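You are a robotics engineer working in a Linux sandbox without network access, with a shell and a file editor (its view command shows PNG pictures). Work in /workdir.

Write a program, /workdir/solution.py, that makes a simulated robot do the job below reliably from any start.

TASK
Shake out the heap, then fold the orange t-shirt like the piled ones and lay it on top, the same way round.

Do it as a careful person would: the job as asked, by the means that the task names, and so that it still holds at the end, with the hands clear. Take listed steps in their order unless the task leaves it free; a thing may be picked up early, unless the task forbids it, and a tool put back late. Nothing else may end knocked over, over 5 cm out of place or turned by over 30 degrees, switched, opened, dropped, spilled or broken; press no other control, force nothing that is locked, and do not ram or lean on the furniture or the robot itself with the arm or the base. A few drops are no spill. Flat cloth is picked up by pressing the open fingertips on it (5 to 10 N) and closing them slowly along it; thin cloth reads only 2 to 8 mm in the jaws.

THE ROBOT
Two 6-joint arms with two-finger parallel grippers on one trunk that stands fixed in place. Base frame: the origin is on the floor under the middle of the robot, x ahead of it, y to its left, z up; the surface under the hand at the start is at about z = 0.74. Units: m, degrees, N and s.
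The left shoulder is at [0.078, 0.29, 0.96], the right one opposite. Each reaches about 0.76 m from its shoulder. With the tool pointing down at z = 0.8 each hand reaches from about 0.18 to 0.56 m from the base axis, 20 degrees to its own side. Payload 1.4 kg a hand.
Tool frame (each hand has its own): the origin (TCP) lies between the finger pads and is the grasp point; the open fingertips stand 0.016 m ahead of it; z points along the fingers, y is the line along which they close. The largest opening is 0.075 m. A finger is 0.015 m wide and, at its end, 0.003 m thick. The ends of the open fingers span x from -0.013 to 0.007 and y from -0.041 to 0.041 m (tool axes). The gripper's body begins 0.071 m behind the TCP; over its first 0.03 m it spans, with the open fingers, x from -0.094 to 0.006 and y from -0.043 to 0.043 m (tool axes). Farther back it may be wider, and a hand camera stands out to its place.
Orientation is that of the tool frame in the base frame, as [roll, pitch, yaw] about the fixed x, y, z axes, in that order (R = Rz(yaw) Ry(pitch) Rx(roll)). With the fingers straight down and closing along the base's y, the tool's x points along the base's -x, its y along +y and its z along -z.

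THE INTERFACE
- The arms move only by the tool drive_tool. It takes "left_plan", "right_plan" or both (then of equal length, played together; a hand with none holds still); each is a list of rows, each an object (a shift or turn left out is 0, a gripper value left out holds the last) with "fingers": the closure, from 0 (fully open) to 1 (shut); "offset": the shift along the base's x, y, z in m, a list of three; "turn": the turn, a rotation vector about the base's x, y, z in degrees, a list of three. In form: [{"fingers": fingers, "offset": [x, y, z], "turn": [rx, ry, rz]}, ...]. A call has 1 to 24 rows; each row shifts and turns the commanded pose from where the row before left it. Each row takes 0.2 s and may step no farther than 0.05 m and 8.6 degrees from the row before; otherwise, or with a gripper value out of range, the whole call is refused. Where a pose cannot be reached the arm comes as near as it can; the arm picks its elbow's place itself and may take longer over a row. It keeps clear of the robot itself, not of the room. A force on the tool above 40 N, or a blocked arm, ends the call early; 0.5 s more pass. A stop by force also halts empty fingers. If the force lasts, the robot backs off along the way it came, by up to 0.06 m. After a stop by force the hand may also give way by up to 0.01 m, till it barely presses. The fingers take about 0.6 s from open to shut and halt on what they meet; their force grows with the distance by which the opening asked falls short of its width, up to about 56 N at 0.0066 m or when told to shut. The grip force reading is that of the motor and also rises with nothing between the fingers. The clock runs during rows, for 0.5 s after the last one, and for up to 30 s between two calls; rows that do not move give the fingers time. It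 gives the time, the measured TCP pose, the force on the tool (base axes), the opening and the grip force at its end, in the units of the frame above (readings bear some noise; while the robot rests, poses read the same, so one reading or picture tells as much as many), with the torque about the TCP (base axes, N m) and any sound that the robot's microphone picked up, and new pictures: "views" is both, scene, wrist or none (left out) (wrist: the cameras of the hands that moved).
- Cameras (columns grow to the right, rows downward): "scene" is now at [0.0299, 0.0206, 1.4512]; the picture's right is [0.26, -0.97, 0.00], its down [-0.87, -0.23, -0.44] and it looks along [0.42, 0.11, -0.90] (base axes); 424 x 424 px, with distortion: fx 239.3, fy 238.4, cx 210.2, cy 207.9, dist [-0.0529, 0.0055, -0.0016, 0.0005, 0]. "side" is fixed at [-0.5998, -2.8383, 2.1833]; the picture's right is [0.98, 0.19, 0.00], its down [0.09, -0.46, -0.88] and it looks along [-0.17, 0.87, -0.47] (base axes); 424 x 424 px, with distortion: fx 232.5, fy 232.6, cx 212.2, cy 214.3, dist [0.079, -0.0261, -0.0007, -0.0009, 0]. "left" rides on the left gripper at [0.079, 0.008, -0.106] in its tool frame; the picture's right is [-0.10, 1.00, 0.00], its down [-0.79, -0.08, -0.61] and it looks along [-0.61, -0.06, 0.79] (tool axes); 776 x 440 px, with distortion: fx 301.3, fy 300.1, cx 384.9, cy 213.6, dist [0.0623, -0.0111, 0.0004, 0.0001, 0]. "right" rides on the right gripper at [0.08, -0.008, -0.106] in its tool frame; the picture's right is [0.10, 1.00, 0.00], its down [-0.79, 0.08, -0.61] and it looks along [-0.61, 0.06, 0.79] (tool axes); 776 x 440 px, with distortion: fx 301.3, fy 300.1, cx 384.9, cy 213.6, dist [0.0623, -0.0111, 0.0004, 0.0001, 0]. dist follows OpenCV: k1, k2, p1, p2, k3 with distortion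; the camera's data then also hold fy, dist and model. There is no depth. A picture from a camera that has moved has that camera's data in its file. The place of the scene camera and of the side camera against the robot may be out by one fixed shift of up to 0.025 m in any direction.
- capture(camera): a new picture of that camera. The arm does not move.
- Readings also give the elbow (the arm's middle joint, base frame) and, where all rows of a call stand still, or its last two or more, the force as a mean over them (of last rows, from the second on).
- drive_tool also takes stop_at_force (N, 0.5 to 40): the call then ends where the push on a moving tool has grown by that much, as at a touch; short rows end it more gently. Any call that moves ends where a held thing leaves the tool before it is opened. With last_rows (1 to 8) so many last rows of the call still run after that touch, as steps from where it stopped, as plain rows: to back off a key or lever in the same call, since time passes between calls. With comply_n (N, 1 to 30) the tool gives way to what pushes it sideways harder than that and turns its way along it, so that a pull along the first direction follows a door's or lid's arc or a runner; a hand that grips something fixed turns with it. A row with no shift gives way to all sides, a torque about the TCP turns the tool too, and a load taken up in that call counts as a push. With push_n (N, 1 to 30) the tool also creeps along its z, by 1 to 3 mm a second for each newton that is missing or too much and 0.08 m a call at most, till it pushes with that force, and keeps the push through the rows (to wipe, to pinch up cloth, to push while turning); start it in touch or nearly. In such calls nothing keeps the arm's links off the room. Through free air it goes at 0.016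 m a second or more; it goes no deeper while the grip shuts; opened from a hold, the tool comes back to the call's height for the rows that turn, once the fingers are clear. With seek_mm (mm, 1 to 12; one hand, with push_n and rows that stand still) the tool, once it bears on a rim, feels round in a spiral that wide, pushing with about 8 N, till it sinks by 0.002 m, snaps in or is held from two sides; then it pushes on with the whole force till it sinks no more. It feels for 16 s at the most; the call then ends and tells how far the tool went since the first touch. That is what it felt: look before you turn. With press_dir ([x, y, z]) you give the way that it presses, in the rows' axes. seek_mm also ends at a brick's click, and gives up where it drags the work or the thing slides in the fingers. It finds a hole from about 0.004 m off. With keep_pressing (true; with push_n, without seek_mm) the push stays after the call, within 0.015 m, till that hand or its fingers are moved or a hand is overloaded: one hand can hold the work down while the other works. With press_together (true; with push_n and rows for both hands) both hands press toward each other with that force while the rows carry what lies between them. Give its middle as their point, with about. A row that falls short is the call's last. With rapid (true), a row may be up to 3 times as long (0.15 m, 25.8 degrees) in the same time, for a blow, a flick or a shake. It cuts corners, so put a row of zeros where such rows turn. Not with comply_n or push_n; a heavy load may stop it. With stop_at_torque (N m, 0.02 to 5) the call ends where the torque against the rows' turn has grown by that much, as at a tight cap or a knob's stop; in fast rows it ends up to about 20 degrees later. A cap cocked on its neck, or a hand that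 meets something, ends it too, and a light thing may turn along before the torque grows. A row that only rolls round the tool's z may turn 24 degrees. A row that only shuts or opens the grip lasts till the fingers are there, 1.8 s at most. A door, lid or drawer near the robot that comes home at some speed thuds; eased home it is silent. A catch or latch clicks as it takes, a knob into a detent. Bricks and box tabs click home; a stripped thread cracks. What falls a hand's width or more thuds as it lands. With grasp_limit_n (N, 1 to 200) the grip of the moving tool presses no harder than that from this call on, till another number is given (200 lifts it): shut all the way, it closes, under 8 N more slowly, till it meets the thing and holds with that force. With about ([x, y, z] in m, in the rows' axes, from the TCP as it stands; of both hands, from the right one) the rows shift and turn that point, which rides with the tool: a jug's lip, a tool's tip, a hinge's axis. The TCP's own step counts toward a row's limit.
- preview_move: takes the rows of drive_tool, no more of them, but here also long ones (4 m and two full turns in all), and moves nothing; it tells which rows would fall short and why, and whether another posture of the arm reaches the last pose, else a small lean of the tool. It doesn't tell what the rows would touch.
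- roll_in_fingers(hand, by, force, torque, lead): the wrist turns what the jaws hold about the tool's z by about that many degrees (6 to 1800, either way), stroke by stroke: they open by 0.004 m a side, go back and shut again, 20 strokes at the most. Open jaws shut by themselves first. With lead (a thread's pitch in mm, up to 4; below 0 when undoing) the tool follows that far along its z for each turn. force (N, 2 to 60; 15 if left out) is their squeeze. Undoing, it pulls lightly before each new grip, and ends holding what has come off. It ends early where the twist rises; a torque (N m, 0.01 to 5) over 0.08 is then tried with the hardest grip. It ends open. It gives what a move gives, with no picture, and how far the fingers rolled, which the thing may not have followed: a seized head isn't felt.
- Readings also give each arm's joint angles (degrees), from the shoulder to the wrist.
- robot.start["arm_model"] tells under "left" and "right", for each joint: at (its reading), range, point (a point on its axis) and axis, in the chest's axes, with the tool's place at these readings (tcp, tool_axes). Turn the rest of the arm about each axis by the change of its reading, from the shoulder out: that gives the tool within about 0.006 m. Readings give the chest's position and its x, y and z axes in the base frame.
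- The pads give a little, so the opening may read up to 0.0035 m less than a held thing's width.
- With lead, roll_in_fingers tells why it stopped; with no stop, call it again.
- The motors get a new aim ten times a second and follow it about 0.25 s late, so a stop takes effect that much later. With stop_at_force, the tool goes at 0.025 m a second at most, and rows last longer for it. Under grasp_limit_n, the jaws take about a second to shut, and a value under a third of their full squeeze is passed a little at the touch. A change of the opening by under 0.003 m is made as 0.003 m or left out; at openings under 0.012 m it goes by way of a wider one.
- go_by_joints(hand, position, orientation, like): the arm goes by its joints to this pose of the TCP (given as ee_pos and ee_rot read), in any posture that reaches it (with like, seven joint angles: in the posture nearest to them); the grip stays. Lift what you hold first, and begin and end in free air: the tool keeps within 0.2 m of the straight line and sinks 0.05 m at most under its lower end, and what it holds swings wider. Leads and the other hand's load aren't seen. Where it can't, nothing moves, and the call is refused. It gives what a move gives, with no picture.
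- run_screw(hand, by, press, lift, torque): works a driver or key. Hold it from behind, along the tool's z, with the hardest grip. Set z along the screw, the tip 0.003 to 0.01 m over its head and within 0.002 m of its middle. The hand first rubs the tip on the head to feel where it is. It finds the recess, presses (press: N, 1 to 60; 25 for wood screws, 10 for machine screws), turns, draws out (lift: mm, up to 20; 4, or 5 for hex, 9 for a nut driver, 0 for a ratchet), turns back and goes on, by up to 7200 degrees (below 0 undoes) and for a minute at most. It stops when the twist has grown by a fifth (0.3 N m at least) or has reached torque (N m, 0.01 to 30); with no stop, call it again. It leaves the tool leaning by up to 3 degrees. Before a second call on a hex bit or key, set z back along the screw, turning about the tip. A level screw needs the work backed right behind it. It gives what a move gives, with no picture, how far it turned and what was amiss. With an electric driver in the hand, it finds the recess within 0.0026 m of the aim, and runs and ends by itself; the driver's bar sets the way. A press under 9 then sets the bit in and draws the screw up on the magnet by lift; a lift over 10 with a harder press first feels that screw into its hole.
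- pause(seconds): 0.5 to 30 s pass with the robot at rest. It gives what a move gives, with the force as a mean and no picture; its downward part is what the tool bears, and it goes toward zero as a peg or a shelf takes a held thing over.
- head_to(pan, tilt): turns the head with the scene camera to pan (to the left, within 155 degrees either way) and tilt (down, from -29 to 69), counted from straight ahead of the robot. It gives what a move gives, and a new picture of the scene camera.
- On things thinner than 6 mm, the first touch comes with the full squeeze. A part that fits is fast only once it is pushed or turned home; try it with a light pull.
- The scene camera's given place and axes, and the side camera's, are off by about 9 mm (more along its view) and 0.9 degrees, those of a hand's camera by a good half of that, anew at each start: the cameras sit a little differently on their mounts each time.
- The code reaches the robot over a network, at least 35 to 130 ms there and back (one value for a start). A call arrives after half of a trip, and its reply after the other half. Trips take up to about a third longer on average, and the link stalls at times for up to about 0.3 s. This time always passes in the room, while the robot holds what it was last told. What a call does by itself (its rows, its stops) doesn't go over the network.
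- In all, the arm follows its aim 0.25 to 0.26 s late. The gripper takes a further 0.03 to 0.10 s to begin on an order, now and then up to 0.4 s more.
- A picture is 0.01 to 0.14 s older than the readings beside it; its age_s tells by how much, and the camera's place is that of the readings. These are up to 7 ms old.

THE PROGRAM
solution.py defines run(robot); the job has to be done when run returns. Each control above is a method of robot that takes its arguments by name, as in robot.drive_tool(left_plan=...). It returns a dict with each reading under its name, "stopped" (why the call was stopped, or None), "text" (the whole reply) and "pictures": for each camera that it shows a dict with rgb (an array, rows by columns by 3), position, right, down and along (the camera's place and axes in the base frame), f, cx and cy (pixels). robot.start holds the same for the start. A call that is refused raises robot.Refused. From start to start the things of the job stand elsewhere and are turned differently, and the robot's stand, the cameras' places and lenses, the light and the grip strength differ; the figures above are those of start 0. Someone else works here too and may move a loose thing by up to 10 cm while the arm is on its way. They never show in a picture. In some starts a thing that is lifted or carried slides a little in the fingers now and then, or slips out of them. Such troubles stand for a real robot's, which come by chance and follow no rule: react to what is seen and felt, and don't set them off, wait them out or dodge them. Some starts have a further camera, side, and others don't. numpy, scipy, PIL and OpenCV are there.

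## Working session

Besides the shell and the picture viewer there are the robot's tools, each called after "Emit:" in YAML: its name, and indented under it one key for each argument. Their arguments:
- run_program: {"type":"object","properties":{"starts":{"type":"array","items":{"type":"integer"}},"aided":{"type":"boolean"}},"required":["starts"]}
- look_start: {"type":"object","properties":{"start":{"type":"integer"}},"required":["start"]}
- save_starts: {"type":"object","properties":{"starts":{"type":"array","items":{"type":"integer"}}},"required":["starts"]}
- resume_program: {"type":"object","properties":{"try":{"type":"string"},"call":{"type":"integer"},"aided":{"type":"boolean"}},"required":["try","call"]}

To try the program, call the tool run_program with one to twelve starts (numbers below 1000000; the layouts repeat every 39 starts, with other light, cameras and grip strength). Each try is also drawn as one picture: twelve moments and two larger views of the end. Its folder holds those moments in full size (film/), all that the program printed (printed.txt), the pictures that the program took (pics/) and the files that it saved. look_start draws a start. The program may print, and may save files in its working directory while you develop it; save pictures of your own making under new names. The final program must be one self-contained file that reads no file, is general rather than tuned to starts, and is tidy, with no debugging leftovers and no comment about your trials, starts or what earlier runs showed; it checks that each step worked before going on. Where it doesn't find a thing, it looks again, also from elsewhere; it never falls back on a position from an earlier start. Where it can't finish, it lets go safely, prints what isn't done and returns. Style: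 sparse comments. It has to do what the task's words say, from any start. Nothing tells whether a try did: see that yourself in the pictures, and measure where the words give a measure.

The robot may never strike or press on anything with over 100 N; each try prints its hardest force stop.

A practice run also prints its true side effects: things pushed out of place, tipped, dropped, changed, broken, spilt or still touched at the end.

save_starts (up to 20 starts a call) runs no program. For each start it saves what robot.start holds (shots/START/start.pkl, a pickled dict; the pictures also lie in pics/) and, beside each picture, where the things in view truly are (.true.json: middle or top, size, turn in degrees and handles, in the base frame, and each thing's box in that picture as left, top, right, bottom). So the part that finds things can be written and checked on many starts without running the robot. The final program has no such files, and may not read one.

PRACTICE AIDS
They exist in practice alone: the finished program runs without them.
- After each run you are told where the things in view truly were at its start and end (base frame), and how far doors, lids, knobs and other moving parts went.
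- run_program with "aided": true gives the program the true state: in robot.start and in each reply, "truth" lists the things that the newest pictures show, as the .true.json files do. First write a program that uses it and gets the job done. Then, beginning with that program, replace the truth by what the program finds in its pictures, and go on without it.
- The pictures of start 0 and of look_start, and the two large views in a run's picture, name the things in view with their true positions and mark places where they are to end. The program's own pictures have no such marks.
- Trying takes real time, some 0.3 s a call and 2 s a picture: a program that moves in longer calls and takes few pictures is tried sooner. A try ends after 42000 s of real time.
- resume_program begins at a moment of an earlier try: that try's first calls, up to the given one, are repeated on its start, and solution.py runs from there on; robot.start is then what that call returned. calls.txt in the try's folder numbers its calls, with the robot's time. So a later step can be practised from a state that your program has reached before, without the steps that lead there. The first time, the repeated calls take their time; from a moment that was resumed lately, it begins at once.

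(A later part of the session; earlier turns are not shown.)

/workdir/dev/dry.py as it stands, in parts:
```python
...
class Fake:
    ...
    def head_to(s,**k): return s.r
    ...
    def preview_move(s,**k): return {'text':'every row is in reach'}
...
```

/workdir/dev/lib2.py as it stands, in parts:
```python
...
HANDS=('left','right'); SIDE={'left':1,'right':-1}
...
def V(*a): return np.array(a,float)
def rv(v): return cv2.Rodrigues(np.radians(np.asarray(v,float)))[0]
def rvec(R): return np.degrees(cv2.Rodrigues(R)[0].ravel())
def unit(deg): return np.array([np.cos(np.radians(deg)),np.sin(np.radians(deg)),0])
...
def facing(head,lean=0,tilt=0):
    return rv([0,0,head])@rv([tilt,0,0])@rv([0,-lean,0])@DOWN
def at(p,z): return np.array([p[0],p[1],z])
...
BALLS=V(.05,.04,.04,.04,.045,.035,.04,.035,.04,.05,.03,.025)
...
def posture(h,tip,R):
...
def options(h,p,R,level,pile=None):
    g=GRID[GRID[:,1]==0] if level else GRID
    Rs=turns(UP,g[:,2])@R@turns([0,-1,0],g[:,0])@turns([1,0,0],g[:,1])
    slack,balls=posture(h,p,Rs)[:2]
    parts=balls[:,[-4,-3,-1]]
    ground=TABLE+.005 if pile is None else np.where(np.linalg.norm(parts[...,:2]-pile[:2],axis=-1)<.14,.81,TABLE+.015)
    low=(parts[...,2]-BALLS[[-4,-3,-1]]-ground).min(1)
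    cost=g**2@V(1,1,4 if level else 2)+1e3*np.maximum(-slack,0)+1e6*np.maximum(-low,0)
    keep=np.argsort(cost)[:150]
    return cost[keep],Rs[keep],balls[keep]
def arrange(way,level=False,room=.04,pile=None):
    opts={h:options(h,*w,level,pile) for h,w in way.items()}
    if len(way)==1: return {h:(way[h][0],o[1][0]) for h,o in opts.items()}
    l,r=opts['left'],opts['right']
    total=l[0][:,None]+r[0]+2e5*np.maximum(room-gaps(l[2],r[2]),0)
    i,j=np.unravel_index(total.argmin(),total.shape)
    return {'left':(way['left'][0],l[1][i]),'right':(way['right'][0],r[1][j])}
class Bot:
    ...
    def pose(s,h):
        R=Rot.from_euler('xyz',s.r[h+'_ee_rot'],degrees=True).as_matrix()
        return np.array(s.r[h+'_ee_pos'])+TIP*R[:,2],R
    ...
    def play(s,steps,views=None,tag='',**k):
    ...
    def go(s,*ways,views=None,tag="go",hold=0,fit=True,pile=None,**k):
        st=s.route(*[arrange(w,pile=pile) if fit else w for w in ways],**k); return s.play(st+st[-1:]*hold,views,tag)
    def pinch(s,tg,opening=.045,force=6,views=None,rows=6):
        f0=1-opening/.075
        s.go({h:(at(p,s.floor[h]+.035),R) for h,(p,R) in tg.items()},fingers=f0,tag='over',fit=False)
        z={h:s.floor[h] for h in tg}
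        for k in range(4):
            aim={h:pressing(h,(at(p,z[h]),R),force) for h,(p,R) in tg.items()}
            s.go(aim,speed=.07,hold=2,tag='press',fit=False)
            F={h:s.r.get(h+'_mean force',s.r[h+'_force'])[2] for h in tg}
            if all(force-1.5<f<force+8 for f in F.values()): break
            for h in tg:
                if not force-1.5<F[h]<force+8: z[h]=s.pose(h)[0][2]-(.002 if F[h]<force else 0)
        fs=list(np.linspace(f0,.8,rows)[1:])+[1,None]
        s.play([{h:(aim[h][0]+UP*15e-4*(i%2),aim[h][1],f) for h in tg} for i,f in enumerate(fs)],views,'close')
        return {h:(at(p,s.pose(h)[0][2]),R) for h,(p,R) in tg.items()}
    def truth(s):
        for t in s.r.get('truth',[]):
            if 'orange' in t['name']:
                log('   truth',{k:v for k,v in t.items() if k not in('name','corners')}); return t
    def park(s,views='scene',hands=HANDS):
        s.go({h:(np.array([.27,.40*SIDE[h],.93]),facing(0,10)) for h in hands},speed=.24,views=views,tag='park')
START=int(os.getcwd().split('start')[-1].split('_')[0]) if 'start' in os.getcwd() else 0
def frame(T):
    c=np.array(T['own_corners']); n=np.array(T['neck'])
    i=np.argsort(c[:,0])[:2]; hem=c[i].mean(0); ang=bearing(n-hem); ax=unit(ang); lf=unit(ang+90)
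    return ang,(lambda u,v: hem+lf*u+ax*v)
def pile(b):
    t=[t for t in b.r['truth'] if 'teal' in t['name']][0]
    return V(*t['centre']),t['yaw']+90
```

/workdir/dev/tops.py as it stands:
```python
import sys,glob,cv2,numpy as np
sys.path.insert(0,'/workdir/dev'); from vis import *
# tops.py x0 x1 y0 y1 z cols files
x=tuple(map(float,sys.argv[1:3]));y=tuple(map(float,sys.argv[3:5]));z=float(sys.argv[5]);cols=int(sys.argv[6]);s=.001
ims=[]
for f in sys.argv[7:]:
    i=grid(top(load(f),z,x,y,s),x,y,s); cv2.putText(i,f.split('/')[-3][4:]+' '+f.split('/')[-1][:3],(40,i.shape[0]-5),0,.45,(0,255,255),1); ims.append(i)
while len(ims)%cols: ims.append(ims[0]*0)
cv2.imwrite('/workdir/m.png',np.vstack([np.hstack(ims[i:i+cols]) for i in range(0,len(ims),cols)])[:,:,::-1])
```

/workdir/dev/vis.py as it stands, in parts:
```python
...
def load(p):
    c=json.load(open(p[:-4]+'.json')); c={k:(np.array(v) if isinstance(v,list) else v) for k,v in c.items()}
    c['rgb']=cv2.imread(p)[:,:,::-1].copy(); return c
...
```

```bash
cd /workdir; python3 - <<'E'
s=open('dev/lib2.py').read()
s=s.replace("""    cost=g**2@V(1,1,4 if level else 2)+1e3*np.maximum(-slack,0)+1e6*np.maximum(-low,0)""",
"""    low=np.minimum(low,(balls[:,5:,0]-BALLS[5:]-BODY).min(1))
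    cost=g**2@V(1,1,4 if level else 2)+1e3*np.maximum(-slack,0)+1e6*np.maximum(-low,0)""")
s=s.replace("LINKS=","BODY=.135\nLINKS=",1)
s=s.replace("def pinch(s,tg,opening=.045,force=6,views=None,rows=6):","def pinch(s,tg,opening=.045,force=6,views=None,rows=6,shift=None):")
s=s.replace("s.play([{h:(aim[h][0]+UP*15e-4*(i%2),aim[h][1],f) for h in tg} for i,f in enumerate(fs)],views,'close')",
"shift=shift or {h:V(0,0,0) for h in tg}\n        s.play([{h:(aim[h][0]+UP*15e-4*(i%2)+shift[h]*min(1,(i+1)/rows),aim[h][1],f) for h in tg} for i,f in enumerate(fs)],views,'close')")
s=s.replace("return {h:(at(p,s.pose(h)[0][2]),R) for h,(p,R) in tg.items()}","return {h:(at(p+shift[h],s.pose(h)[0][2]),R) for h,(p,R) in tg.items()}")
open('dev/lib2.py','w').write(s)
E
cat > dev/e11.py <<'E'
def mid(c,A,half,beta=0,tw=0):
    Q=rv([0,0,A])@rv([0,-beta,0])
    return {'left':(c+unit(A+90)*half,Q@facing(-90+tw,15)),'right':(c-unit(A+90)*half,Q@facing(90,20))}
def release(b):
    b.play([{h:(*b.cmd[h],.6) for h in HANDS}],tag='open')
    b.go({h:(p-R[:,2]*.03,R) for h,(p,R) in b.cmd.items()},{h:(p-R[:,2]*.03+UP*.07,R) for h,(p,R) in b.cmd.items()},speed=.12,tag='up')
    b.park(); return b.truth()
def J1(b,ang,P,m,A,half,v):
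    tg=arrange(mid(at(P(0,v),.745),ang,half),True)
    b.go({h:(at(q,.85)+unit(ang+90)*SIDE[h]*.03,R) for h,(q,R) in tg.items()},speed=.24)
    g=b.pinch(tg); c=P(0,v); ax=unit(A)
    b.go({h:(q+UP*.08,R) for h,(q,R) in g.items()},mid(at(c,.96),ang,half),speed=.18,tag='lift'); b.truth()
    e=m+ax*.13
    b.go(*[mid(at(c+(e-c)*t,.955),ang+(A-ang)*t,half,10*t,25*t) for t in (.25,.5,.75,1)],speed=.2,rate=40,hold=1,views='scene',tag='turn'); b.truth()
    b.go(*[mid(at(m+ax*d,z),A,half,be,25) for d,z,be in ((.10,.89,10),(.0,.865,15),(-.06,.81,25),(-.09,.757,30))],speed=.13,views='scene',tag='lay'); b.truth()
    return release(b)
def pair(c,A,half,ll=20,lr=20):
    return {'left':(c+unit(A+90)*half,facing(A,ll)),'right':(c-unit(A+90)*half,facing(A,lr))}
def S1(b,ang,P,m,A,half,v):
    lf=unit(ang+90); c=P(0,v); ax=unit(A)
    tg=arrange(pair(at(c,.745),ang,half,25,25),True)
    b.go({h:(at(q,.85)+lf*SIDE[h]*.02,R) for h,(q,R) in tg.items()},speed=.24)
    g=b.pinch(tg,shift={h:-SIDE[h]*lf*.015 for h in HANDS},views='wrist'); half-=.017
    c1=P(0,v-.1)
    b.go({h:(q+UP*.08,R) for h,(q,R) in g.items()},pair(at(c1,1.0),ang,half,25,25),pair(at(c1,1.12),ang,half,30,30),speed=.2,tag='lift'); b.truth()
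    hi=arrange(pair(at(c1,1.14),ang,half,30,30)); lo={h:(p-UP*.045,R) for h,(p,R) in hi.items()}
    b.play([hi,lo]*3+[lo]*2,views='scene',tag='shake',rapid=True); b.truth()
    h0=.085; e=m+ax*(h0+.02); H=TABLE+v
    b.go(*[pair(at(c1+(e-c1)*t,H+.035),ang+(A-ang)*t,half,30+10*t,30-30*t) for t in (.25,.5,.75,1)],speed=.2,rate=40,hold=1,views='scene',tag='turn'); b.truth()
    def w(d,z): return pair(at(m+ax*(h0+d),z),A,half,35,-5)
    b.go(w(-.03,H-.03),w(-.085,H-.045),w(-.175,TABLE+.17),speed=.14,views='scene',tag='lay1'); b.truth()
    b.go(w(-.15,TABLE+.13),w(-.08,TABLE+.09),w(-.34+v,TABLE+.022),speed=.12,views='scene',tag='lay2'); b.truth()
    return release(b)
def probe(b):
    b.go({'left':(V(.25,.55,1.0),facing(30,10)),'right':(V(.36,-.1,.92),facing(0,10))})
    out=[]
    for y in (-.2,-.08,0,.08):
        for z in (.76,.85,1.0):
            for R in (facing(0,0),facing(-70,-20),facing(-70,25),facing(45,20),facing(20,40),facing(90,0)):
                p0,R0=b.cmd['right']; p=V(.36,y,z)
                rows=[{'offset':(p-TIP*R[:,2]-p0+TIP*R0[:,2]).tolist(),'turn':rvec(R@R0.T).tolist()}]+[{'offset':[-.015,0,0]}]*20
                t=b.robot.preview_move(right_plan=rows)['text']; out.append((p,R,t))
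    pickle.dump(out,open('probe.pkl','wb'))
def run(robot):
    b=Bot(robot); ang,P=frame(b.truth()); pc,pa=pile(b)
    b.r=robot.head_to(pan=-5,tilt=62)
    k=START//39; A=-65
    if k==3: return probe(b)
    m=V(.42,max(.03,pc[1]+.29),0)
    if k==2: J1(b,ang,P,m,A,.11,.175)
    else: S1(b,ang,P,m,A,*[(.085,.312),(.105,.30)][k])
E
cat dev/lib2.py dev/e11.py > solution.py; python3 dev/dry.py 4 43 82 19 58 97 2 8
```

```text
-- 4
close unreachable right -6.536
   min clear (0.04, 'lay2') t t=25.6
-- 43
   min clear (0.04, 'lay1') t t=25.0
-- 82
over unreachable right -3.471
   min clear (0.041, 'up') t t=22.0
-- 19
   min clear (0.019, 'close') t t=24.8
-- 58
   min clear (0.043, 'lift') t t=24.4
-- 97
   min clear (0.042, 'up') t t=21.6
-- 2
press unreachable right -3.944
close unreachable right -21.239
lift unreachable right -3.825
   min clear (0.041, 'lay2') t t=25.6
-- 8
close unreachable right -18.493
   min clear (0.041, 'lay1') t t=25.2
```

```bash
cd /workdir; python3 - <<'E'
s=open('dev/e11.py').read()
s=s.replace("tg=arrange(pair(at(c,.745),ang,half,25,25),True)","tg={h:(p+SIDE[h]*lf*.015,R) for h,(p,R) in arrange(pair(at(c,.745),ang,half-.015,25,25),True).items()}")
open('dev/e11.py','w').write(s)
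E
cat dev/lib2.py dev/e11.py > solution.py; python3 dev/dry.py 19 58 97 5 44 83
```

```text
-- 19
   min clear (0.041, 'lay2') t t=24.8
-- 58
   min clear (0.043, 'lift') t t=24.4
-- 97
   min clear (0.042, 'up') t t=21.6
-- 5
   min clear (0.038, 'lift') t t=24.6
-- 44
   min clear (0.046, 'lift') t t=23.8
-- 83
   min clear (0.042, 'up') t t=20.8
```

Emit:
run_program:
  starts: [19,58,97,5,44,83,136]
  aided: true

```text
start 19: the program ran to its end; ended at 30 s after 13 calls; force stops 0; side effects: none; picture: runs/015_start19/film.png
truly, at the start (base frame, m): orange baby t-shirt middle [0.42, 0.123, 0.742], its own corners (two of the hem, then the upper outer ends) [[0.221, 0.229, 0.742], [0.26, -0.037, 0.744], [0.538, -0.071, 0.743], [0.477, 0.342, 0.743]], the middle of its top edge [0.58, 0.146, 0.742], 100% lying open; folded teal t-shirt middle [0.409, -0.33, 0.794], turned -102.0 degrees; folded blue t-shirt middle [0.412, -0.337, 0.774], turned -101.0 degrees; folded cream t-shirt middle [0.409, -0.34, 0.754], turned -102.0 degrees; clothes tray middle [0.41, -0.329, 0.746], turned -102.0 degrees
truly, at the end (base frame, m): orange baby t-shirt middle [0.408, 0.05, 0.752], its own corners (two of the hem, then the upper outer ends) [[0.507, 0.033, 0.741], [0.283, 0.009, 0.741], [0.326, 0.022, 0.749], [0.485, 0.085, 0.745]], the middle of its top edge [0.472, -0.049, 0.742], 47% lying open; folded teal t-shirt middle [0.409, -0.33, 0.794], turned -102.0 degrees; folded blue t-shirt middle [0.412, -0.337, 0.774], turned -101.0 degrees; folded cream t-shirt middle [0.409, -0.34, 0.754], turned -102.0 degrees; clothes tray middle [0.41, -0.329, 0.746], turned -102.0 degrees

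start 58: the program ran to its end; ended at 30 s after 13 calls; force stops 0; side effects: none; picture: runs/015_start58/film.png
truly, at the start (base frame, m): orange baby t-shirt middle [0.42, 0.123, 0.742], its own corners (two of the hem, then the upper outer ends) [[0.221, 0.229, 0.742], [0.26, -0.037, 0.744], [0.538, -0.071, 0.743], [0.477, 0.342, 0.743]], the middle of its top edge [0.58, 0.146, 0.742], 100% lying open; folded teal t-shirt middle [0.409, -0.33, 0.794], turned -102.0 degrees; folded blue t-shirt middle [0.412, -0.337, 0.774], turned -101.0 degrees; folded cream t-shirt middle [0.409, -0.34, 0.754], turned -102.0 degrees; clothes tray middle [0.41, -0.329, 0.746], turned -102.0 degrees
truly, at the end (base frame, m): orange baby t-shirt middle [0.406, 0.049, 0.75], its own corners (two of the hem, then the upper outer ends) [[0.516, 0.041, 0.741], [0.273, -0.013, 0.75], [0.304, -0.011, 0.745], [0.512, 0.086, 0.747]], the middle of its top edge [0.459, -0.048, 0.742], 52% lying open; folded teal t-shirt middle [0.409, -0.33, 0.794], turned -102.0 degrees; folded blue t-shirt middle [0.412, -0.337, 0.774], turned -101.0 degrees; folded cream t-shirt middle [0.409, -0.34, 0.754], turned -102.0 degrees; clothes tray middle [0.41, -0.329, 0.746], turned -102.0 degrees

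start 97: the program ran to its end; ended at 27 s after 11 calls; force stops 0; side effects: none; picture: runs/015_start97/film.png
truly, at the start (base frame, m): orange baby t-shirt middle [0.42, 0.123, 0.742], its own corners (two of the hem, then the upper outer ends) [[0.221, 0.229, 0.742], [0.26, -0.037, 0.744], [0.538, -0.071, 0.743], [0.477, 0.342, 0.743]], the middle of its top edge [0.58, 0.146, 0.742], 100% lying open; folded teal t-shirt middle [0.409, -0.33, 0.794], turned -102.0 degrees; folded blue t-shirt middle [0.412, -0.337, 0.774], turned -101.0 degrees; folded cream t-shirt middle [0.409, -0.34, 0.754], turned -102.0 degrees; clothes tray middle [0.41, -0.329, 0.746], turned -102.0 degrees
truly, at the end (base frame, m): orange baby t-shirt middle [0.412, 0.051, 0.748], its own corners (two of the hem, then the upper outer ends) [[0.558, 0.038, 0.742], [0.322, -0.068, 0.745], [0.282, -0.006, 0.741], [0.534, 0.124, 0.741]], the middle of its top edge [0.459, -0.032, 0.742], 54% lying open; folded teal t-shirt middle [0.409, -0.33, 0.794], turned -102.0 degrees; folded blue t-shirt middle [0.412, -0.337, 0.774], turned -101.0 degrees; folded cream t-shirt middle [0.409, -0.34, 0.754], turned -102.0 degrees; clothes tray middle [0.41, -0.329, 0.746], turned -102.0 degrees
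lay ["right hand out of reach, approached as far as the arm can: row 13 (row 13: the arm would meet the robot's body; short by 0.026 m and 3.0 degrees)"]

start 5: the program ran to its end; ended at 30 s after 13 calls; force stops 0; side effects: none; picture: runs/015_start5/film.png
truly, at the start (base frame, m): orange baby t-shirt middle [0.421, 0.04, 0.742], its own corners (two of the hem, then the upper outer ends) [[0.236, 0.171, 0.742], [0.241, -0.098, 0.744], [0.512, -0.167, 0.743], [0.504, 0.251, 0.743]], the middle of its top edge [0.581, 0.043, 0.742], 100% lying open; folded teal t-shirt middle [0.394, -0.364, 0.794], turned -112.0 degrees; folded blue t-shirt middle [0.396, -0.371, 0.774], turned -112.0 degrees; folded cream t-shirt middle [0.392, -0.372, 0.754], turned -113.0 degrees; clothes tray middle [0.395, -0.363, 0.746], turned -112.0 degrees
truly, at the end (base frame, m): orange baby t-shirt middle [0.396, 0.048, 0.753], its own corners (two of the hem, then the upper outer ends) [[0.474, 0.051, 0.741], [0.279, 0.015, 0.747], [0.319, 0.032, 0.744], [0.482, 0.088, 0.741]], the middle of its top edge [0.462, -0.053, 0.742], 47% lying open; folded teal t-shirt middle [0.394, -0.364, 0.794], turned -112.0 degrees; folded blue t-shirt middle [0.396, -0.371, 0.774], turned -112.0 degrees; folded cream t-shirt middle [0.392, -0.372, 0.754], turned -113.0 degrees; clothes tray middle [0.395, -0.363, 0.746], turned -112.0 degrees

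start 44: the program ran to its end; ended at 30 s after 13 calls; force stops 0; side effects: none; picture: runs/015_start44/film.png
truly, at the start (base frame, m): orange baby t-shirt middle [0.421, 0.04, 0.742], its own corners (two of the hem, then the upper outer ends) [[0.236, 0.171, 0.742], [0.241, -0.098, 0.744], [0.512, -0.167, 0.743], [0.504, 0.251, 0.743]], the middle of its top edge [0.581, 0.043, 0.742], 100% lying open; folded teal t-shirt middle [0.394, -0.364, 0.794], turned -112.0 degrees; folded blue t-shirt middle [0.396, -0.371, 0.774], turned -112.0 degrees; folded cream t-shirt middle [0.392, -0.372, 0.754], turned -113.0 degrees; clothes tray middle [0.395, -0.363, 0.746], turned -112.0 degrees
truly, at the end (base frame, m): orange baby t-shirt middle [0.406, 0.054, 0.749], its own corners (two of the hem, then the upper outer ends) [[0.526, 0.072, 0.741], [0.295, 0.023, 0.742], [0.309, 0.009, 0.743], [0.529, 0.069, 0.742]], the middle of its top edge [0.46, -0.053, 0.742], 55% lying open; folded teal t-shirt middle [0.394, -0.364, 0.794], turned -112.0 degrees; folded blue t-shirt middle [0.396, -0.371, 0.774], turned -112.0 degrees; folded cream t-shirt middle [0.392, -0.372, 0.754], turned -113.0 degrees; clothes tray middle [0.395, -0.363, 0.746], turned -112.0 degrees

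start 83: the program ran to its end; ended at 25 s after 11 calls; force stops 0; side effects: none; picture: runs/015_start83/film.png
truly, at the start (base frame, m): orange baby t-shirt middle [0.421, 0.04, 0.742], its own corners (two of the hem, then the upper outer ends) [[0.236, 0.171, 0.742], [0.241, -0.098, 0.744], [0.512, -0.167, 0.743], [0.504, 0.251, 0.743]], the middle of its top edge [0.581, 0.043, 0.742], 100% lying open; folded teal t-shirt middle [0.394, -0.364, 0.794], turned -112.0 degrees; folded blue t-shirt middle [0.396, -0.371, 0.774], turned -112.0 degrees; folded cream t-shirt middle [0.392, -0.372, 0.754], turned -113.0 degrees; clothes tray middle [0.395, -0.363, 0.746], turned -112.0 degrees
truly, at the end (base frame, m): orange baby t-shirt middle [0.409, 0.057, 0.748], its own corners (two of the hem, then the upper outer ends) [[0.559, 0.05, 0.742], [0.326, -0.063, 0.742], [0.279, 0.004, 0.741], [0.54, 0.114, 0.741]], the middle of its top edge [0.447, -0.033, 0.742], 54% lying open; folded teal t-shirt middle [0.394, -0.364, 0.794], turned -112.0 degrees; folded blue t-shirt middle [0.396, -0.371, 0.774], turned -112.0 degrees; folded cream t-shirt middle [0.392, -0.372, 0.754], turned -113.0 degrees; clothes tray middle [0.395, -0.363, 0.746], turned -112.0 degrees
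lay ["right hand out of reach, approached as far as the arm can: row 12 (row 12: the arm would meet the robot's body; short by 0.003 m and 0.0 degrees)"]

start 136: the program ran to its end; ended at 10 s after 74 calls; force stops 0; side effects: none; picture: runs/015_start136/film.png
truly, at the start (base frame, m): orange baby t-shirt middle [0.421, 0.123, 0.742], its own corners (two of the hem, then the upper outer ends) [[0.221, 0.229, 0.742], [0.26, -0.037, 0.744], [0.538, -0.071, 0.743], [0.477, 0.342, 0.743]], the middle of its top edge [0.58, 0.146, 0.742], 100% lying open; folded teal t-shirt middle [0.409, -0.33, 0.794], turned -102.0 degrees; folded blue t-shirt middle [0.412, -0.338, 0.774], turned -101.0 degrees; folded cream t-shirt middle [0.408, -0.341, 0.754], turned -102.0 degrees; clothes tray middle [0.41, -0.33, 0.746], turned -102.0 degrees
truly, at the end (base frame, m): orange baby t-shirt middle [0.421, 0.123, 0.742], its own corners (two of the hem, then the upper outer ends) [[0.221, 0.229, 0.742], [0.26, -0.037, 0.744], [0.538, -0.071, 0.743], [0.477, 0.342, 0.743]], the middle of its top edge [0.58, 0.146, 0.742], 100% lying open; folded teal t-shirt middle [0.409, -0.33, 0.794], turned -102.0 degrees; folded blue t-shirt middle [0.412, -0.338, 0.774], turned -101.0 degrees; folded cream t-shirt middle [0.408, -0.341, 0.754], turned -102.0 degrees; clothes tray middle [0.41, -0.33, 0.746], turned -102.0 degrees
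```

```bash
cd /workdir; python3 dev/tops.py .2 .62 -.17 .25 .75 3 $(for s in 19 58 97 5 44 83; do ls runs/015_start$s/pics/*scene.png | tail -1; done) && echo ok; python3 - <<'E'
import pickle,re,numpy as np,os
os.chdir('/tmp'); exec(open('/workdir/dev/lib2.py').read())
D=pickle.load(open('/workdir/runs/015_start136/probe.pkl','rb'))
print(D[7][2][:700])
for p,R,t in D:
    m=re.search(r'row (\d+)\W+([^;)]*)[;)].*?short by ([\d.]+)',t.replace('\n',' '))
    if not m: print(p,'--',t[:100]); continue
    k=int(m.group(1)); x=.36-.015*(k-1)+float(m.group(3)); q=V(x,p[1],p[2]); s,B,_,qq=posture('right',q,R)
    i=np.argmin(B[:,0]-BALLS); r=np.hypot(B[:,0],B[:,1])-BALLS; j=r.argmin()
    print(p[1:],R[:,2].round(1),k,m.group(2)[-22:],'x %.3f'%x,'minx',i,B[i].round(2),'%.3f'%(B[i,0]-BALLS[i]),'rad',j,'%.3f'%r[j],'slack %.0f'%s)
E
```

```text
ok
right hand would fall short: row 12, 13, 14, 15, 16, 17, 18, 19, 20, 21 (row 12: the arm would meet the robot's body; short by 0.009 m and 0.0 degrees; no clear posture reaches the last pose from here)
[-0.2   0.76] [ 0.  0. -1.] 14  meet the robot's body x 0.178 minx 0 [ 0.1  -0.28  1.22] 0.049 rad 11 0.198 slack 12
[-0.2   0.76] [-0.1  0.3 -0.9] 11  meet the robot's body x 0.217 minx 0 [ 0.15 -0.3   1.22] 0.098 rad 11 0.241 slack 13
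[-0.2   0.76] [ 0.1 -0.4 -0.9] 10  meet the robot's body x 0.237 minx 0 [ 0.12 -0.25  1.22] 0.066 rad 11 0.187 slack 1
[-0.2   0.76] [ 0.2  0.2 -0.9] 8  meet the robot's body x 0.265 minx 0 [ 0.1  -0.28  1.22] 0.047 rad 0 0.250 slack 11
[-0.2   0.76] [ 0.6  0.2 -0.8] 4  meet the robot's body x 0.321 minx 0 [ 0.12 -0.28  1.22] 0.066 rad 0 0.251 slack 0
[-0.2   0.76] [ 0.  0. -1.] 11  meet the robot's body x 0.227 minx 0 [ 0.11 -0.25  1.22] 0.063 rad 9 0.222 slack 19
[-0.2   0.85] [ 0.  0. -1.] 14  meet the robot's body x 0.171 minx 0 [ 0.02 -0.32  1.22] -0.026 rad 11 0.195 slack 22
[-0.2   0.85] [-0.1  0.3 -0.9] 12  meet the robot's body x 0.204 minx 0 [ 0.04 -0.3   1.22] -0.011 rad 11 0.231 slack 18
[-0.2   0.85] [ 0.1 -0.4 -0.9] 12  meet the robot's body x 0.207 minx 0 [ 0.05 -0.31  1.22] -0.004 rad 11 0.160 slack -5
[-0.2   0.85] [ 0.2  0.2 -0.9] 11  meet the robot's body x 0.223 minx 0 [-0.02 -0.34  1.2 ] -0.066 rad 4 0.249 slack 15
[-0.2   0.85] [ 0.6  0.2 -0.8] 9  meet the robot's body x 0.255 minx 0 [-0.06 -0.38  1.17] -0.114 rad 4 0.243 slack 1
[-0.2   0.85] [ 0.  0. -1.] 12  meet the robot's body x 0.205 minx 0 [ 0.05 -0.31  1.22] -0.004 rad 9 0.204 slack 25
[-0.2  1. ] [ 0.  0. -1.] 16  (1 is at the shoulder x 0.150 minx 0 [-0.   -0.35  1.2 ] -0.054 rad 11 0.187 slack -5
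[-0.2  1. ] [-0.1  0.3 -0.9] 13  (1 is at the shoulder x 0.195 minx 0 [-0.01 -0.3   1.21] -0.062 rad 11 0.224 slack -5
[-0.2  1. ] [ 0.1 -0.4 -0.9] 5  (1 is at the shoulder x 0.308 minx 0 [ 0.08 -0.29  1.22] 0.034 rad 0 0.248 slack -6
[-0.2  1. ] [ 0.2  0.2 -0.9] 21  (1 is at the shoulder x 0.066 minx 11 [-0.02 -0.28  1.09] -0.042 rad 6 0.113 slack -5
[-0.2  1. ] [ 0.6  0.2 -0.8] 17  (1 is at the shoulder x 0.131 minx 11 [-0.   -0.25  1.04] -0.025 rad 6 0.127 slack -5
[-0.2  1. ] [ 0.  0. -1.] 16  (1 is at the shoulder x 0.143 minx 0 [ 0.02 -0.37  1.2 ] -0.030 rad 9 0.157 slack -5
[-0.08  0.76] [ 0.  0. -1.] 14  meet the robot's body x 0.172 minx 11 [ 0.09 -0.08  0.88] 0.067 rad 11 0.097 slack 31
[-0.08  0.76] [-0.1  0.3 -0.9] 11  meet the robot's body x 0.217 minx 0 [ 0.15 -0.25  1.21] 0.095 rad 11 0.186 slack 9
[-0.08  0.76] [ 0.1 -0.4 -0.9] 5  (1 is at the shoulder x 0.316 minx 0 [ 0.18 -0.18  1.18] 0.129 rad 0 0.201 slack -7
[-0.08  0.76] [ 0.2  0.2 -0.9] 8  meet the robot's body x 0.265 minx 0 [ 0.13 -0.23  1.21] 0.076 rad 2 0.208 slack 27
[-0.08  0.76] [ 0.6  0.2 -0.8] 4  meet the robot's body x 0.321 minx 0 [ 0.13 -0.23  1.21] 0.081 rad 11 0.204 slack 17
[-0.08  0.76] [ 0.  0. -1.] 11  meet the robot's body x 0.227 minx 0 [ 0.13 -0.18  1.2 ] 0.083 rad 2 0.171 slack 42
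[-0.08  0.85] [ 0.  0. -1.] 14  meet the robot's body x 0.171 minx 0 [ 0.09 -0.26  1.22] 0.036 rad 11 0.096 slack 34
[-0.08  0.85] [-0.1  0.3 -0.9] 12  meet the robot's body x 0.204 minx 0 [ 0.06 -0.3   1.22] 0.013 rad 11 0.174 slack 7
[-0.08  0.85] [ 0.1 -0.4 -0.9] 5  (1 is at the shoulder x 0.316 minx 0 [ 0.15 -0.2   1.2 ] 0.102 rad 0 0.204 slack -7
[-0.08  0.85] [ 0.2  0.2 -0.9] 12  meet the robot's body x 0.200 minx 0 [ 0.06 -0.31  1.22] 0.006 rad 4 0.163 slack 28
[-0.08  0.85] [ 0.6  0.2 -0.8] 13  meet the robot's body x 0.192 minx 0 [ 0.05 -0.35  1.21] -0.003 rad 6 0.099 slack 15
[-0.08  0.85] [ 0.  0. -1.] 12  meet the robot's body x 0.205 minx 0 [ 0.1  -0.23  1.22] 0.046 rad 9 0.157 slack 33
[-0.08  1.  ] [ 0.  0. -1.] 1  (1 is at the shoulder x 0.374 minx 0 [ 0.22 -0.2   1.17] 0.167 rad 0 0.248 slack -14
[-0.08  1.  ] [-0.1  0.3 -0.9] 16  (1 is at the shoulder x 0.140 minx 0 [-0.   -0.37  1.2 ] -0.054 rad 11 0.112 slack -6
[-0.08  1.  ] [ 0.1 -0.4 -0.9] 1  (1 is at the shoulder x 0.381 minx 0 [ 0.19 -0.19  1.18] 0.143 rad 0 0.221 slack -21
[ 0.36 -0.08  1.  ] -- every row is in reach
[-0.08  1.  ] [ 0.6  0.2 -0.8] 19  meet the robot's body x 0.096 minx 11 [-0.04 -0.13  1.04] -0.060 rad 6 0.001 slack 6
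[-0.08  1.  ] [ 0.  0. -1.] 1  (1 is at the shoulder x 0.371 minx 0 [ 0.19 -0.19  1.18] 0.138 rad 0 0.218 slack -11
[0.   0.76] [ 0.  0. -1.] 14  meet the robot's body x 0.172 minx 11 [0.09 0.   0.88] 0.067 rad 11 0.067 slack 49
[0.   0.76] [-0.1  0.3 -0.9] 11  (1 is at the shoulder x 0.216 minx 0 [ 0.15 -0.21  1.2 ] 0.099 rad 11 0.182 slack -6
[0.   0.76] [ 0.1 -0.4 -0.9] 1  (1 is at the shoulder x 0.368 minx 0 [ 0.21 -0.13  1.12] 0.163 rad 0 0.198 slack -9
[0.   0.76] [ 0.2  0.2 -0.9] 8  meet the robot's body x 0.265 minx 0 [ 0.14 -0.18  1.2 ] 0.088 rad 11 0.175 slack 43
[0.   0.76] [ 0.6  0.2 -0.8] 4  meet the robot's body x 0.321 minx 0 [ 0.14 -0.18  1.2 ] 0.088 rad 11 0.171 slack 34
[0.   0.76] [ 0.  0. -1.] 11  meet the robot's body x 0.227 minx 0 [ 0.14 -0.14  1.17] 0.089 rad 0 0.145 slack 44
[0.   0.85] [ 0.  0. -1.] 14  meet the robot's body x 0.171 minx 0 [ 0.11 -0.2   1.21] 0.059 rad 11 0.066 slack 31
[0.   0.85] [-0.1  0.3 -0.9] 11  (1 is at the shoulder x 0.215 minx 0 [ 0.1  -0.26  1.22] 0.049 rad 11 0.181 slack -6
[0.   0.85] [ 0.1 -0.4 -0.9] 1  (1 is at the shoulder x 0.366 minx 0 [ 0.2  -0.14  1.14] 0.149 rad 0 0.194 slack -9
[0.   0.85] [ 0.2  0.2 -0.9] 12  meet the robot's body x 0.200 minx 0 [ 0.09 -0.24  1.22] 0.035 rad 11 0.119 slack 44
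[0.   0.85] [ 0.6  0.2 -0.8] 13  meet the robot's body x 0.192 minx 0 [ 0.07 -0.26  1.22] 0.017 rad 11 0.052 slack 32
[0.   0.85] [ 0.  0. -1.] 12  meet the robot's body x 0.205 minx 0 [ 0.11 -0.17  1.2 ] 0.063 rad 2 0.132 slack 28
[0. 1.] [ 0.  0. -1.] 1  (1 is at the shoulder x 0.402 minx 0 [ 0.25 -0.15  1.1 ] 0.202 rad 0 0.244 slack -64
[0. 1.] [-0.1  0.3 -0.9] 11  (1 is at the shoulder x 0.215 minx 0 [ 0.07 -0.29  1.22] 0.020 rad 11 0.181 slack -6
[0. 1.] [ 0.1 -0.4 -0.9] 1  (1 is at the shoulder x 0.410 minx 0 [ 0.23 -0.13  1.1 ] 0.183 rad 0 0.216 slack -76
[0.36 0.   1.  ] -- every row is in reach
[0. 1.] [ 0.6  0.2 -0.8] 19  meet the robot's body x 0.099 minx 11 [-0.03 -0.05  1.04] -0.057 rad 5 -0.017 slack 13
[0. 1.] [ 0.  0. -1.] 1  (1 is at the shoulder x 0.401 minx 0 [ 0.23 -0.13  1.1 ] 0.181 rad 0 0.214 slack -61
[0.08 0.76] [ 0.  0. -1.] 14  meet the robot's body x 0.172 minx 11 [0.09 0.08 0.88] 0.067 rad 11 0.097 slack 40
[0.08 0.76] [-0.1  0.3 -0.9] 7  (1 is at the shoulder x 0.287 minx 0 [ 0.19 -0.16  1.16] 0.139 rad 0 0.198 slack -7
[0.08 0.76] [ 0.1 -0.4 -0.9] 1  (1 is at the shoulder x 0.387 minx 0 [ 0.23 -0.07  0.99] 0.181 rad 0 0.192 slack -22
[0.08 0.76] [ 0.2  0.2 -0.9] 8  meet the robot's body x 0.265 minx 0 [ 0.15 -0.14  1.17] 0.095 rad 0 0.149 slack 62
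[0.08 0.76] [ 0.6  0.2 -0.8] 4  meet the robot's body x 0.321 minx 0 [ 0.14 -0.14  1.17] 0.093 rad 0 0.150 slack 44
[0.08 0.76] [ 0.  0. -1.] 11  meet the robot's body x 0.227 minx 0 [ 0.14 -0.09  1.12] 0.093 rad 0 0.118 slack 32
[0.08 0.85] [ 0.  0. -1.] 14  meet the robot's body x 0.172 minx 11 [0.09 0.08 0.97] 0.067 rad 11 0.097 slack 23
[0.08 0.85] [-0.1  0.3 -0.9] 7  (1 is at the shoulder x 0.287 minx 0 [ 0.16 -0.19  1.19] 0.110 rad 0 0.200 slack -7
[0.08 0.85] [ 0.1 -0.4 -0.9] 1  (1 is at the shoulder x 0.391 minx 0 [ 0.23 -0.08  1.03] 0.177 rad 0 0.191 slack -48
[0.08 0.85] [ 0.2  0.2 -0.9] 12  meet the robot's body x 0.200 minx 0 [ 0.1  -0.18  1.2 ] 0.052 rad 11 0.092 slack 47
[0.08 0.85] [ 0.6  0.2 -0.8] 13  meet the robot's body x 0.192 minx 0 [ 0.08 -0.19  1.21] 0.026 rad 11 0.044 slack 36
[0.08 0.85] [ 0.  0. -1.] 1  (1 is at the shoulder x 0.366 minx 0 [ 0.22 -0.08  1.03] 0.170 rad 0 0.184 slack -24
[0.08 1.  ] [ 0.  0. -1.] 1  (1 is at the shoulder x 0.448 minx 0 [ 0.25 -0.13  1.08] 0.200 rad 0 0.233 slack -135
[0.08 1.  ] [-0.1  0.3 -0.9] 7  (1 is at the shoulder x 0.287 minx 0 [ 0.14 -0.21  1.2 ] 0.094 rad 0 0.204 slack -7
[0.08 1.  ] [ 0.1 -0.4 -0.9] 1  (1 is at the shoulder x 0.456 minx 0 [ 0.23 -0.11  1.08] 0.182 rad 0 0.208 slack -151
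[0.08 1.  ] [ 0.2  0.2 -0.9] 21  meet the robot's body x 0.078 minx 11 [-0.   -0.    1.09] -0.030 rad 11 -0.020 slack 11
[0.08 1.  ] [ 0.6  0.2 -0.8] 17  meet the robot's body x 0.134 minx 11 [0.   0.03 1.04] -0.022 rad 11 0.007 slack 17
[0.08 1.  ] [ 0.  0. -1.] 1  (1 is at the shoulder x 0.451 minx 0 [ 0.23 -0.11  1.08] 0.182 rad 0 0.208 slack -136
```

View /workdir/m.png

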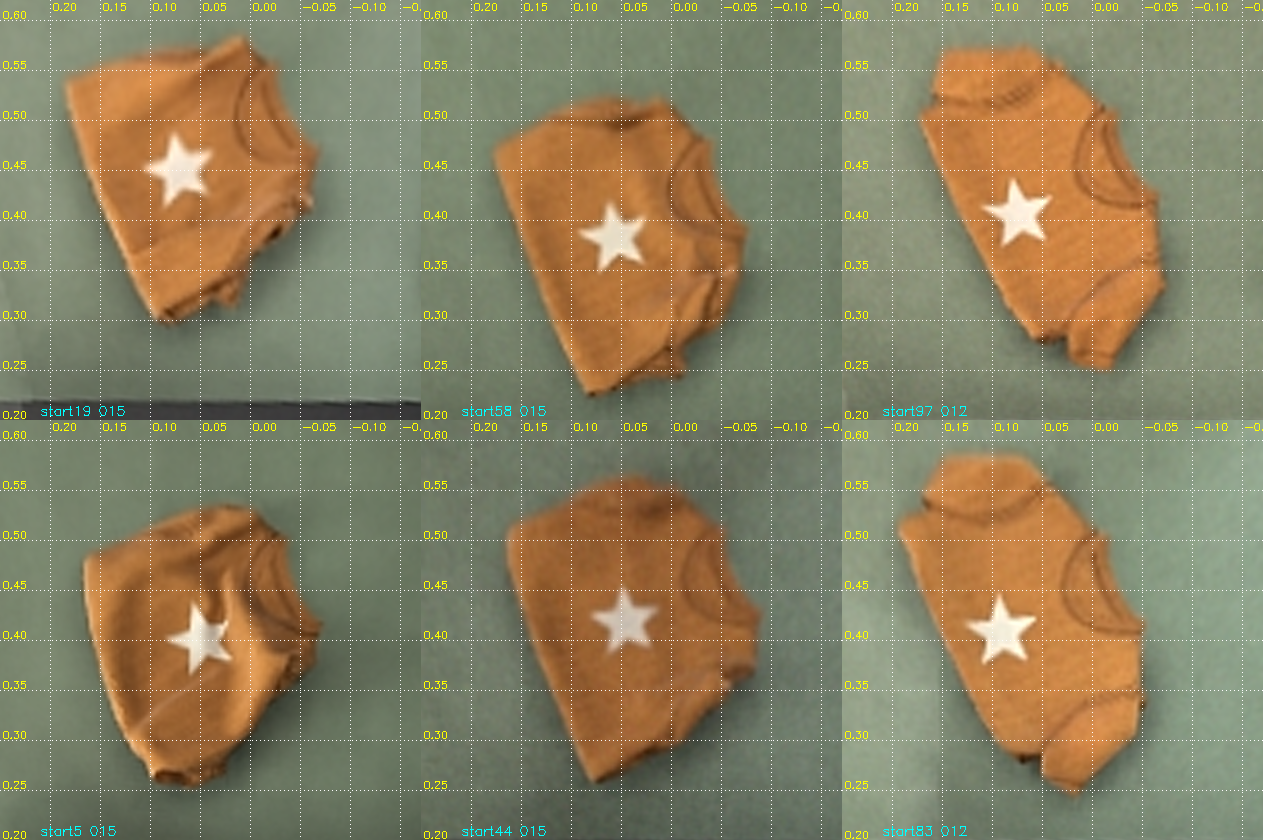

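```bash
cd /workdir; python3 - <<'E'
s=open('dev/lib2.py').read()
s=s.replace("    low=np.minimum(low,(balls[:,5:,0]-BALLS[5:]-BODY).min(1))\n",
"    trunk=np.hypot(np.maximum(balls[:,5:,0]-BODY[0],0),np.maximum(balls[:,5:,2]-BODY[1],0))-BALLS[5:]\n    low=np.minimum(low,trunk.min(1))\n")
s=s.replace("BODY=.135","BODY=(.175,.865)")
s=s.replace("i=np.argsort(c[:,0])[:2]; hem=c[i].mean(0);","hem=c[:2].mean(0);")
open('dev/lib2.py','w').write(s)
s=open('dev/e11.py').read()
s=s[:s.index('def S1')]+'''
def Hem(b,ang,P,hem,A,half,v):
    lf=unit(ang+90); c=P(0,v); ax=unit(A)
    tg={h:(p+SIDE[h]*lf*.015,R) for h,(p,R) in arrange(pair(at(c,.745),ang,half-.015,10,10),True).items()}
    b.go({h:(at(q,.85)+lf*SIDE[h]*.02,R) for h,(q,R) in tg.items()},speed=.24)
    g=b.pinch(tg,shift={h:-SIDE[h]*lf*.015 for h in HANDS},views='wrist'); half-=.017
    c1=P(0,v+.15); e=hem+ax*.345
    b.go({h:(q+UP*.08+unit(ang)*.01,R) for h,(q,R) in g.items()},pair(at(c1,1.0),ang,half,30,30),pair(at(e,1.14),A,half,45,45),speed=.2,tag='lift'); b.truth()
    hi=arrange(pair(at(e,1.16),A,half,45,45)); lo={h:(p-UP*.045,R) for h,(p,R) in hi.items()}
    b.play([hi,lo]*3+[lo]*2,views='scene',tag='shake',rapid=True); b.truth()
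    def w(d,z,l): return pair(at(hem+ax*d,TABLE+z),A,half,l,l)
    b.go(w(.35,.33,45),w(.31,.285,40),w(.23,.24,30),w(.12,.14,20),w(v,.02,10),speed=.15,views='scene',tag='lay'); b.truth()
    return release(b)
def run(robot):
    b=Bot(robot); ang,P=frame(b.truth()); pc,pa=pile(b)
    b.r=robot.head_to(pan=-5,tilt=62)
    k=START//39; A=-65
    T=Hem(b,ang,P,at(P(0,0),0),ang,*[(.11,.03),(.115,.025),(.10,.03)][k])
    ang,P=frame(T)
    m=V(.42,max(.03,pc[1]+.29),0)
    J1(b,ang,P,m,A,.11,[.175,.19,.205][k])
    b.go({'right':(at(m+unit(A)*.12,.80),facing(A+180,20))},views='wrist')
'''
open('dev/e12.py','w').write(s)
E
cat dev/lib2.py dev/e12.py > solution.py; python3 dev/dry.py 19 58 97 5 44 83 13 2 12
```

```text
-- 19
   min clear (0.038, 'lift') t t=44.9
-- 58
   min clear (0.04, 'lay') t t=44.7
-- 97
   min clear (0.039, 'lay') t t=44.3
-- 5
   min clear (0.038, 'lift') t t=43.5
-- 44
   min clear (0.04, 'lay') t t=43.5
-- 83
   min clear (0.037, 'lift') t t=43.9
-- 13
   min clear (0.04, 'lay') t t=44.9
-- 2
lift unreachable right -34.076
shake unreachable right -43.345
lay unreachable right -7.416
   min clear (0.04, 'lay') t t=45.5
-- 12
   min clear (0.041, 'lay') t t=46.3
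```

Emit:
run_program:
  starts: [19,58,97,5,44,83]
  aided: true

```text
start 19: the program ran to its end; ended at 52 s after 22 calls; force stops 0; side effects: none; picture: runs/016_start19/film.png
truly, at the start (base frame, m): orange baby t-shirt middle [0.42, 0.123, 0.742], its own corners (two of the hem, then the upper outer ends) [[0.221, 0.229, 0.742], [0.26, -0.037, 0.744], [0.538, -0.071, 0.743], [0.477, 0.342, 0.743]], the middle of its top edge [0.58, 0.146, 0.742], 100% lying open; folded teal t-shirt middle [0.409, -0.33, 0.794], turned -102.0 degrees; folded blue t-shirt middle [0.412, -0.337, 0.774], turned -101.0 degrees; folded cream t-shirt middle [0.409, -0.34, 0.754], turned -102.0 degrees; clothes tray middle [0.41, -0.329, 0.746], turned -102.0 degrees
truly, at the end (base frame, m): orange baby t-shirt middle [0.41, 0.055, 0.747], its own corners (two of the hem, then the upper outer ends) [[0.539, 0.008, 0.742], [0.338, -0.111, 0.749], [0.286, 0.03, 0.745], [0.528, 0.137, 0.741]], the middle of its top edge [0.43, 0.01, 0.746], 60% lying open; folded blue t-shirt middle [0.412, -0.337, 0.774], turned -101.0 degrees; folded teal t-shirt middle [0.409, -0.33, 0.794], turned -102.0 degrees; folded cream t-shirt middle [0.409, -0.34, 0.754], turned -102.0 degrees; clothes tray middle [0.41, -0.329, 0.746], turned -102.0 degrees

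start 58: the program ran to its end; ended at 52 s after 22 calls; force stops 0; side effects: none; picture: runs/016_start58/film.png
truly, at the start (base frame, m): orange baby t-shirt middle [0.42, 0.123, 0.742], its own corners (two of the hem, then the upper outer ends) [[0.221, 0.229, 0.742], [0.26, -0.037, 0.744], [0.538, -0.071, 0.743], [0.477, 0.342, 0.743]], the middle of its top edge [0.58, 0.146, 0.742], 100% lying open; folded teal t-shirt middle [0.409, -0.33, 0.794], turned -102.0 degrees; folded blue t-shirt middle [0.412, -0.337, 0.774], turned -101.0 degrees; folded cream t-shirt middle [0.409, -0.34, 0.754], turned -102.0 degrees; clothes tray middle [0.41, -0.329, 0.746], turned -102.0 degrees
truly, at the end (base frame, m): orange baby t-shirt middle [0.409, 0.055, 0.748], its own corners (two of the hem, then the upper outer ends) [[0.53, 0.029, 0.741], [0.328, -0.094, 0.751], [0.269, 0.029, 0.741], [0.509, 0.124, 0.744]], the middle of its top edge [0.441, 0.007, 0.746], 57% lying open; folded blue t-shirt middle [0.412, -0.337, 0.774], turned -101.0 degrees; folded teal t-shirt middle [0.409, -0.33, 0.794], turned -102.0 degrees; folded cream t-shirt middle [0.409, -0.34, 0.754], turned -102.0 degrees; clothes tray middle [0.41, -0.329, 0.746], turned -102.0 degrees

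start 97: the program ran to its end; ended at 53 s after 22 calls; force stops 0; side effects: none; picture: runs/016_start97/film.png
truly, at the start (base frame, m): orange baby t-shirt middle [0.42, 0.123, 0.742], its own corners (two of the hem, then the upper outer ends) [[0.221, 0.229, 0.742], [0.26, -0.037, 0.744], [0.538, -0.071, 0.743], [0.477, 0.342, 0.743]], the middle of its top edge [0.58, 0.146, 0.742], 100% lying open; folded teal t-shirt middle [0.409, -0.33, 0.794], turned -102.0 degrees; folded blue t-shirt middle [0.412, -0.337, 0.774], turned -101.0 degrees; folded cream t-shirt middle [0.409, -0.34, 0.754], turned -102.0 degrees; clothes tray middle [0.41, -0.329, 0.746], turned -102.0 degrees
truly, at the end (base frame, m): orange baby t-shirt middle [0.405, 0.058, 0.748], its own corners (two of the hem, then the upper outer ends) [[0.565, 0.011, 0.742], [0.344, -0.089, 0.742], [0.254, -0.002, 0.742], [0.495, 0.157, 0.747]], the middle of its top edge [0.426, 0.03, 0.746], 61% lying open; folded blue t-shirt middle [0.412, -0.337, 0.774], turned -101.0 degrees; folded teal t-shirt middle [0.409, -0.33, 0.794], turned -102.0 degrees; folded cream t-shirt middle [0.409, -0.34, 0.754], turned -102.0 degrees; clothes tray middle [0.41, -0.329, 0.746], turned -102.0 degrees

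start 5: the program ran to its end; ended at 51 s after 22 calls; force stops 0; side effects: none; picture: runs/016_start5/film.png
truly, at the start (base frame, m): orange baby t-shirt middle [0.421, 0.04, 0.742], its own corners (two of the hem, then the upper outer ends) [[0.236, 0.171, 0.742], [0.241, -0.098, 0.744], [0.512, -0.167, 0.743], [0.504, 0.251, 0.743]], the middle of its top edge [0.581, 0.043, 0.742], 100% lying open; folded teal t-shirt middle [0.394, -0.364, 0.794], turned -112.0 degrees; folded blue t-shirt middle [0.396, -0.371, 0.774], turned -112.0 degrees; folded cream t-shirt middle [0.392, -0.372, 0.754], turned -113.0 degrees; clothes tray middle [0.395, -0.363, 0.746], turned -112.0 degrees
truly, at the end (base frame, m): orange baby t-shirt middle [0.407, 0.069, 0.749], its own corners (two of the hem, then the upper outer ends) [[0.567, 0.011, 0.742], [0.352, -0.109, 0.743], [0.256, 0.056, 0.741], [0.496, 0.164, 0.747]], the middle of its top edge [0.415, 0.038, 0.746], 61% lying open; folded blue t-shirt middle [0.396, -0.371, 0.774], turned -112.0 degrees; folded teal t-shirt middle [0.394, -0.364, 0.794], turned -112.0 degrees; folded cream t-shirt middle [0.392, -0.372, 0.754], turned -113.0 degrees; clothes tray middle [0.395, -0.363, 0.746], turned -112.0 degrees

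start 44: the program ran to its end; ended at 52 s after 22 calls; force stops 0; side effects: none; picture: runs/016_start44/film.png
truly, at the start (base frame, m): orange baby t-shirt middle [0.421, 0.04, 0.742], its own corners (two of the hem, then the upper outer ends) [[0.236, 0.171, 0.742], [0.241, -0.098, 0.744], [0.512, -0.167, 0.743], [0.504, 0.251, 0.743]], the middle of its top edge [0.581, 0.043, 0.742], 100% lying open; folded teal t-shirt middle [0.394, -0.364, 0.794], turned -112.0 degrees; folded blue t-shirt middle [0.396, -0.371, 0.774], turned -112.0 degrees; folded cream t-shirt middle [0.392, -0.372, 0.754], turned -113.0 degrees; clothes tray middle [0.395, -0.363, 0.746], turned -112.0 degrees
truly, at the end (base frame, m): orange baby t-shirt middle [0.402, 0.07, 0.748], its own corners (two of the hem, then the upper outer ends) [[0.561, 0.004, 0.741], [0.339, -0.092, 0.745], [0.26, 0.058, 0.741], [0.494, 0.165, 0.748]], the middle of its top edge [0.419, 0.038, 0.746], 61% lying open; folded blue t-shirt middle [0.396, -0.371, 0.774], turned -112.0 degrees; folded teal t-shirt middle [0.394, -0.364, 0.794], turned -112.0 degrees; folded cream t-shirt middle [0.392, -0.372, 0.754], turned -113.0 degrees; clothes tray middle [0.395, -0.363, 0.746], turned -112.0 degrees

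start 83: the program ran to its end; ended at 51 s after 22 calls; force stops 0; side effects: none; picture: runs/016_start83/film.png
truly, at the start (base frame, m): orange baby t-shirt middle [0.421, 0.04, 0.742], its own corners (two of the hem, then the upper outer ends) [[0.236, 0.171, 0.742], [0.241, -0.098, 0.744], [0.512, -0.167, 0.743], [0.504, 0.251, 0.743]], the middle of its top edge [0.581, 0.043, 0.742], 100% lying open; folded teal t-shirt middle [0.394, -0.364, 0.794], turned -112.0 degrees; folded blue t-shirt middle [0.396, -0.371, 0.774], turned -112.0 degrees; folded cream t-shirt middle [0.392, -0.372, 0.754], turned -113.0 degrees; clothes tray middle [0.395, -0.363, 0.746], turned -112.0 degrees
truly, at the end (base frame, m): orange baby t-shirt middle [0.401, 0.055, 0.748], its own corners (two of the hem, then the upper outer ends) [[0.558, 0.011, 0.742], [0.323, -0.097, 0.741], [0.258, 0.034, 0.746], [0.47, 0.159, 0.756]], the middle of its top edge [0.409, 0.053, 0.746], 60% lying open; folded blue t-shirt middle [0.396, -0.371, 0.774], turned -112.0 degrees; folded teal t-shirt middle [0.394, -0.364, 0.794], turned -112.0 degrees; folded cream t-shirt middle [0.392, -0.372, 0.754], turned -113.0 degrees; clothes tray middle [0.395, -0.363, 0.746], turned -112.0 degrees
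```

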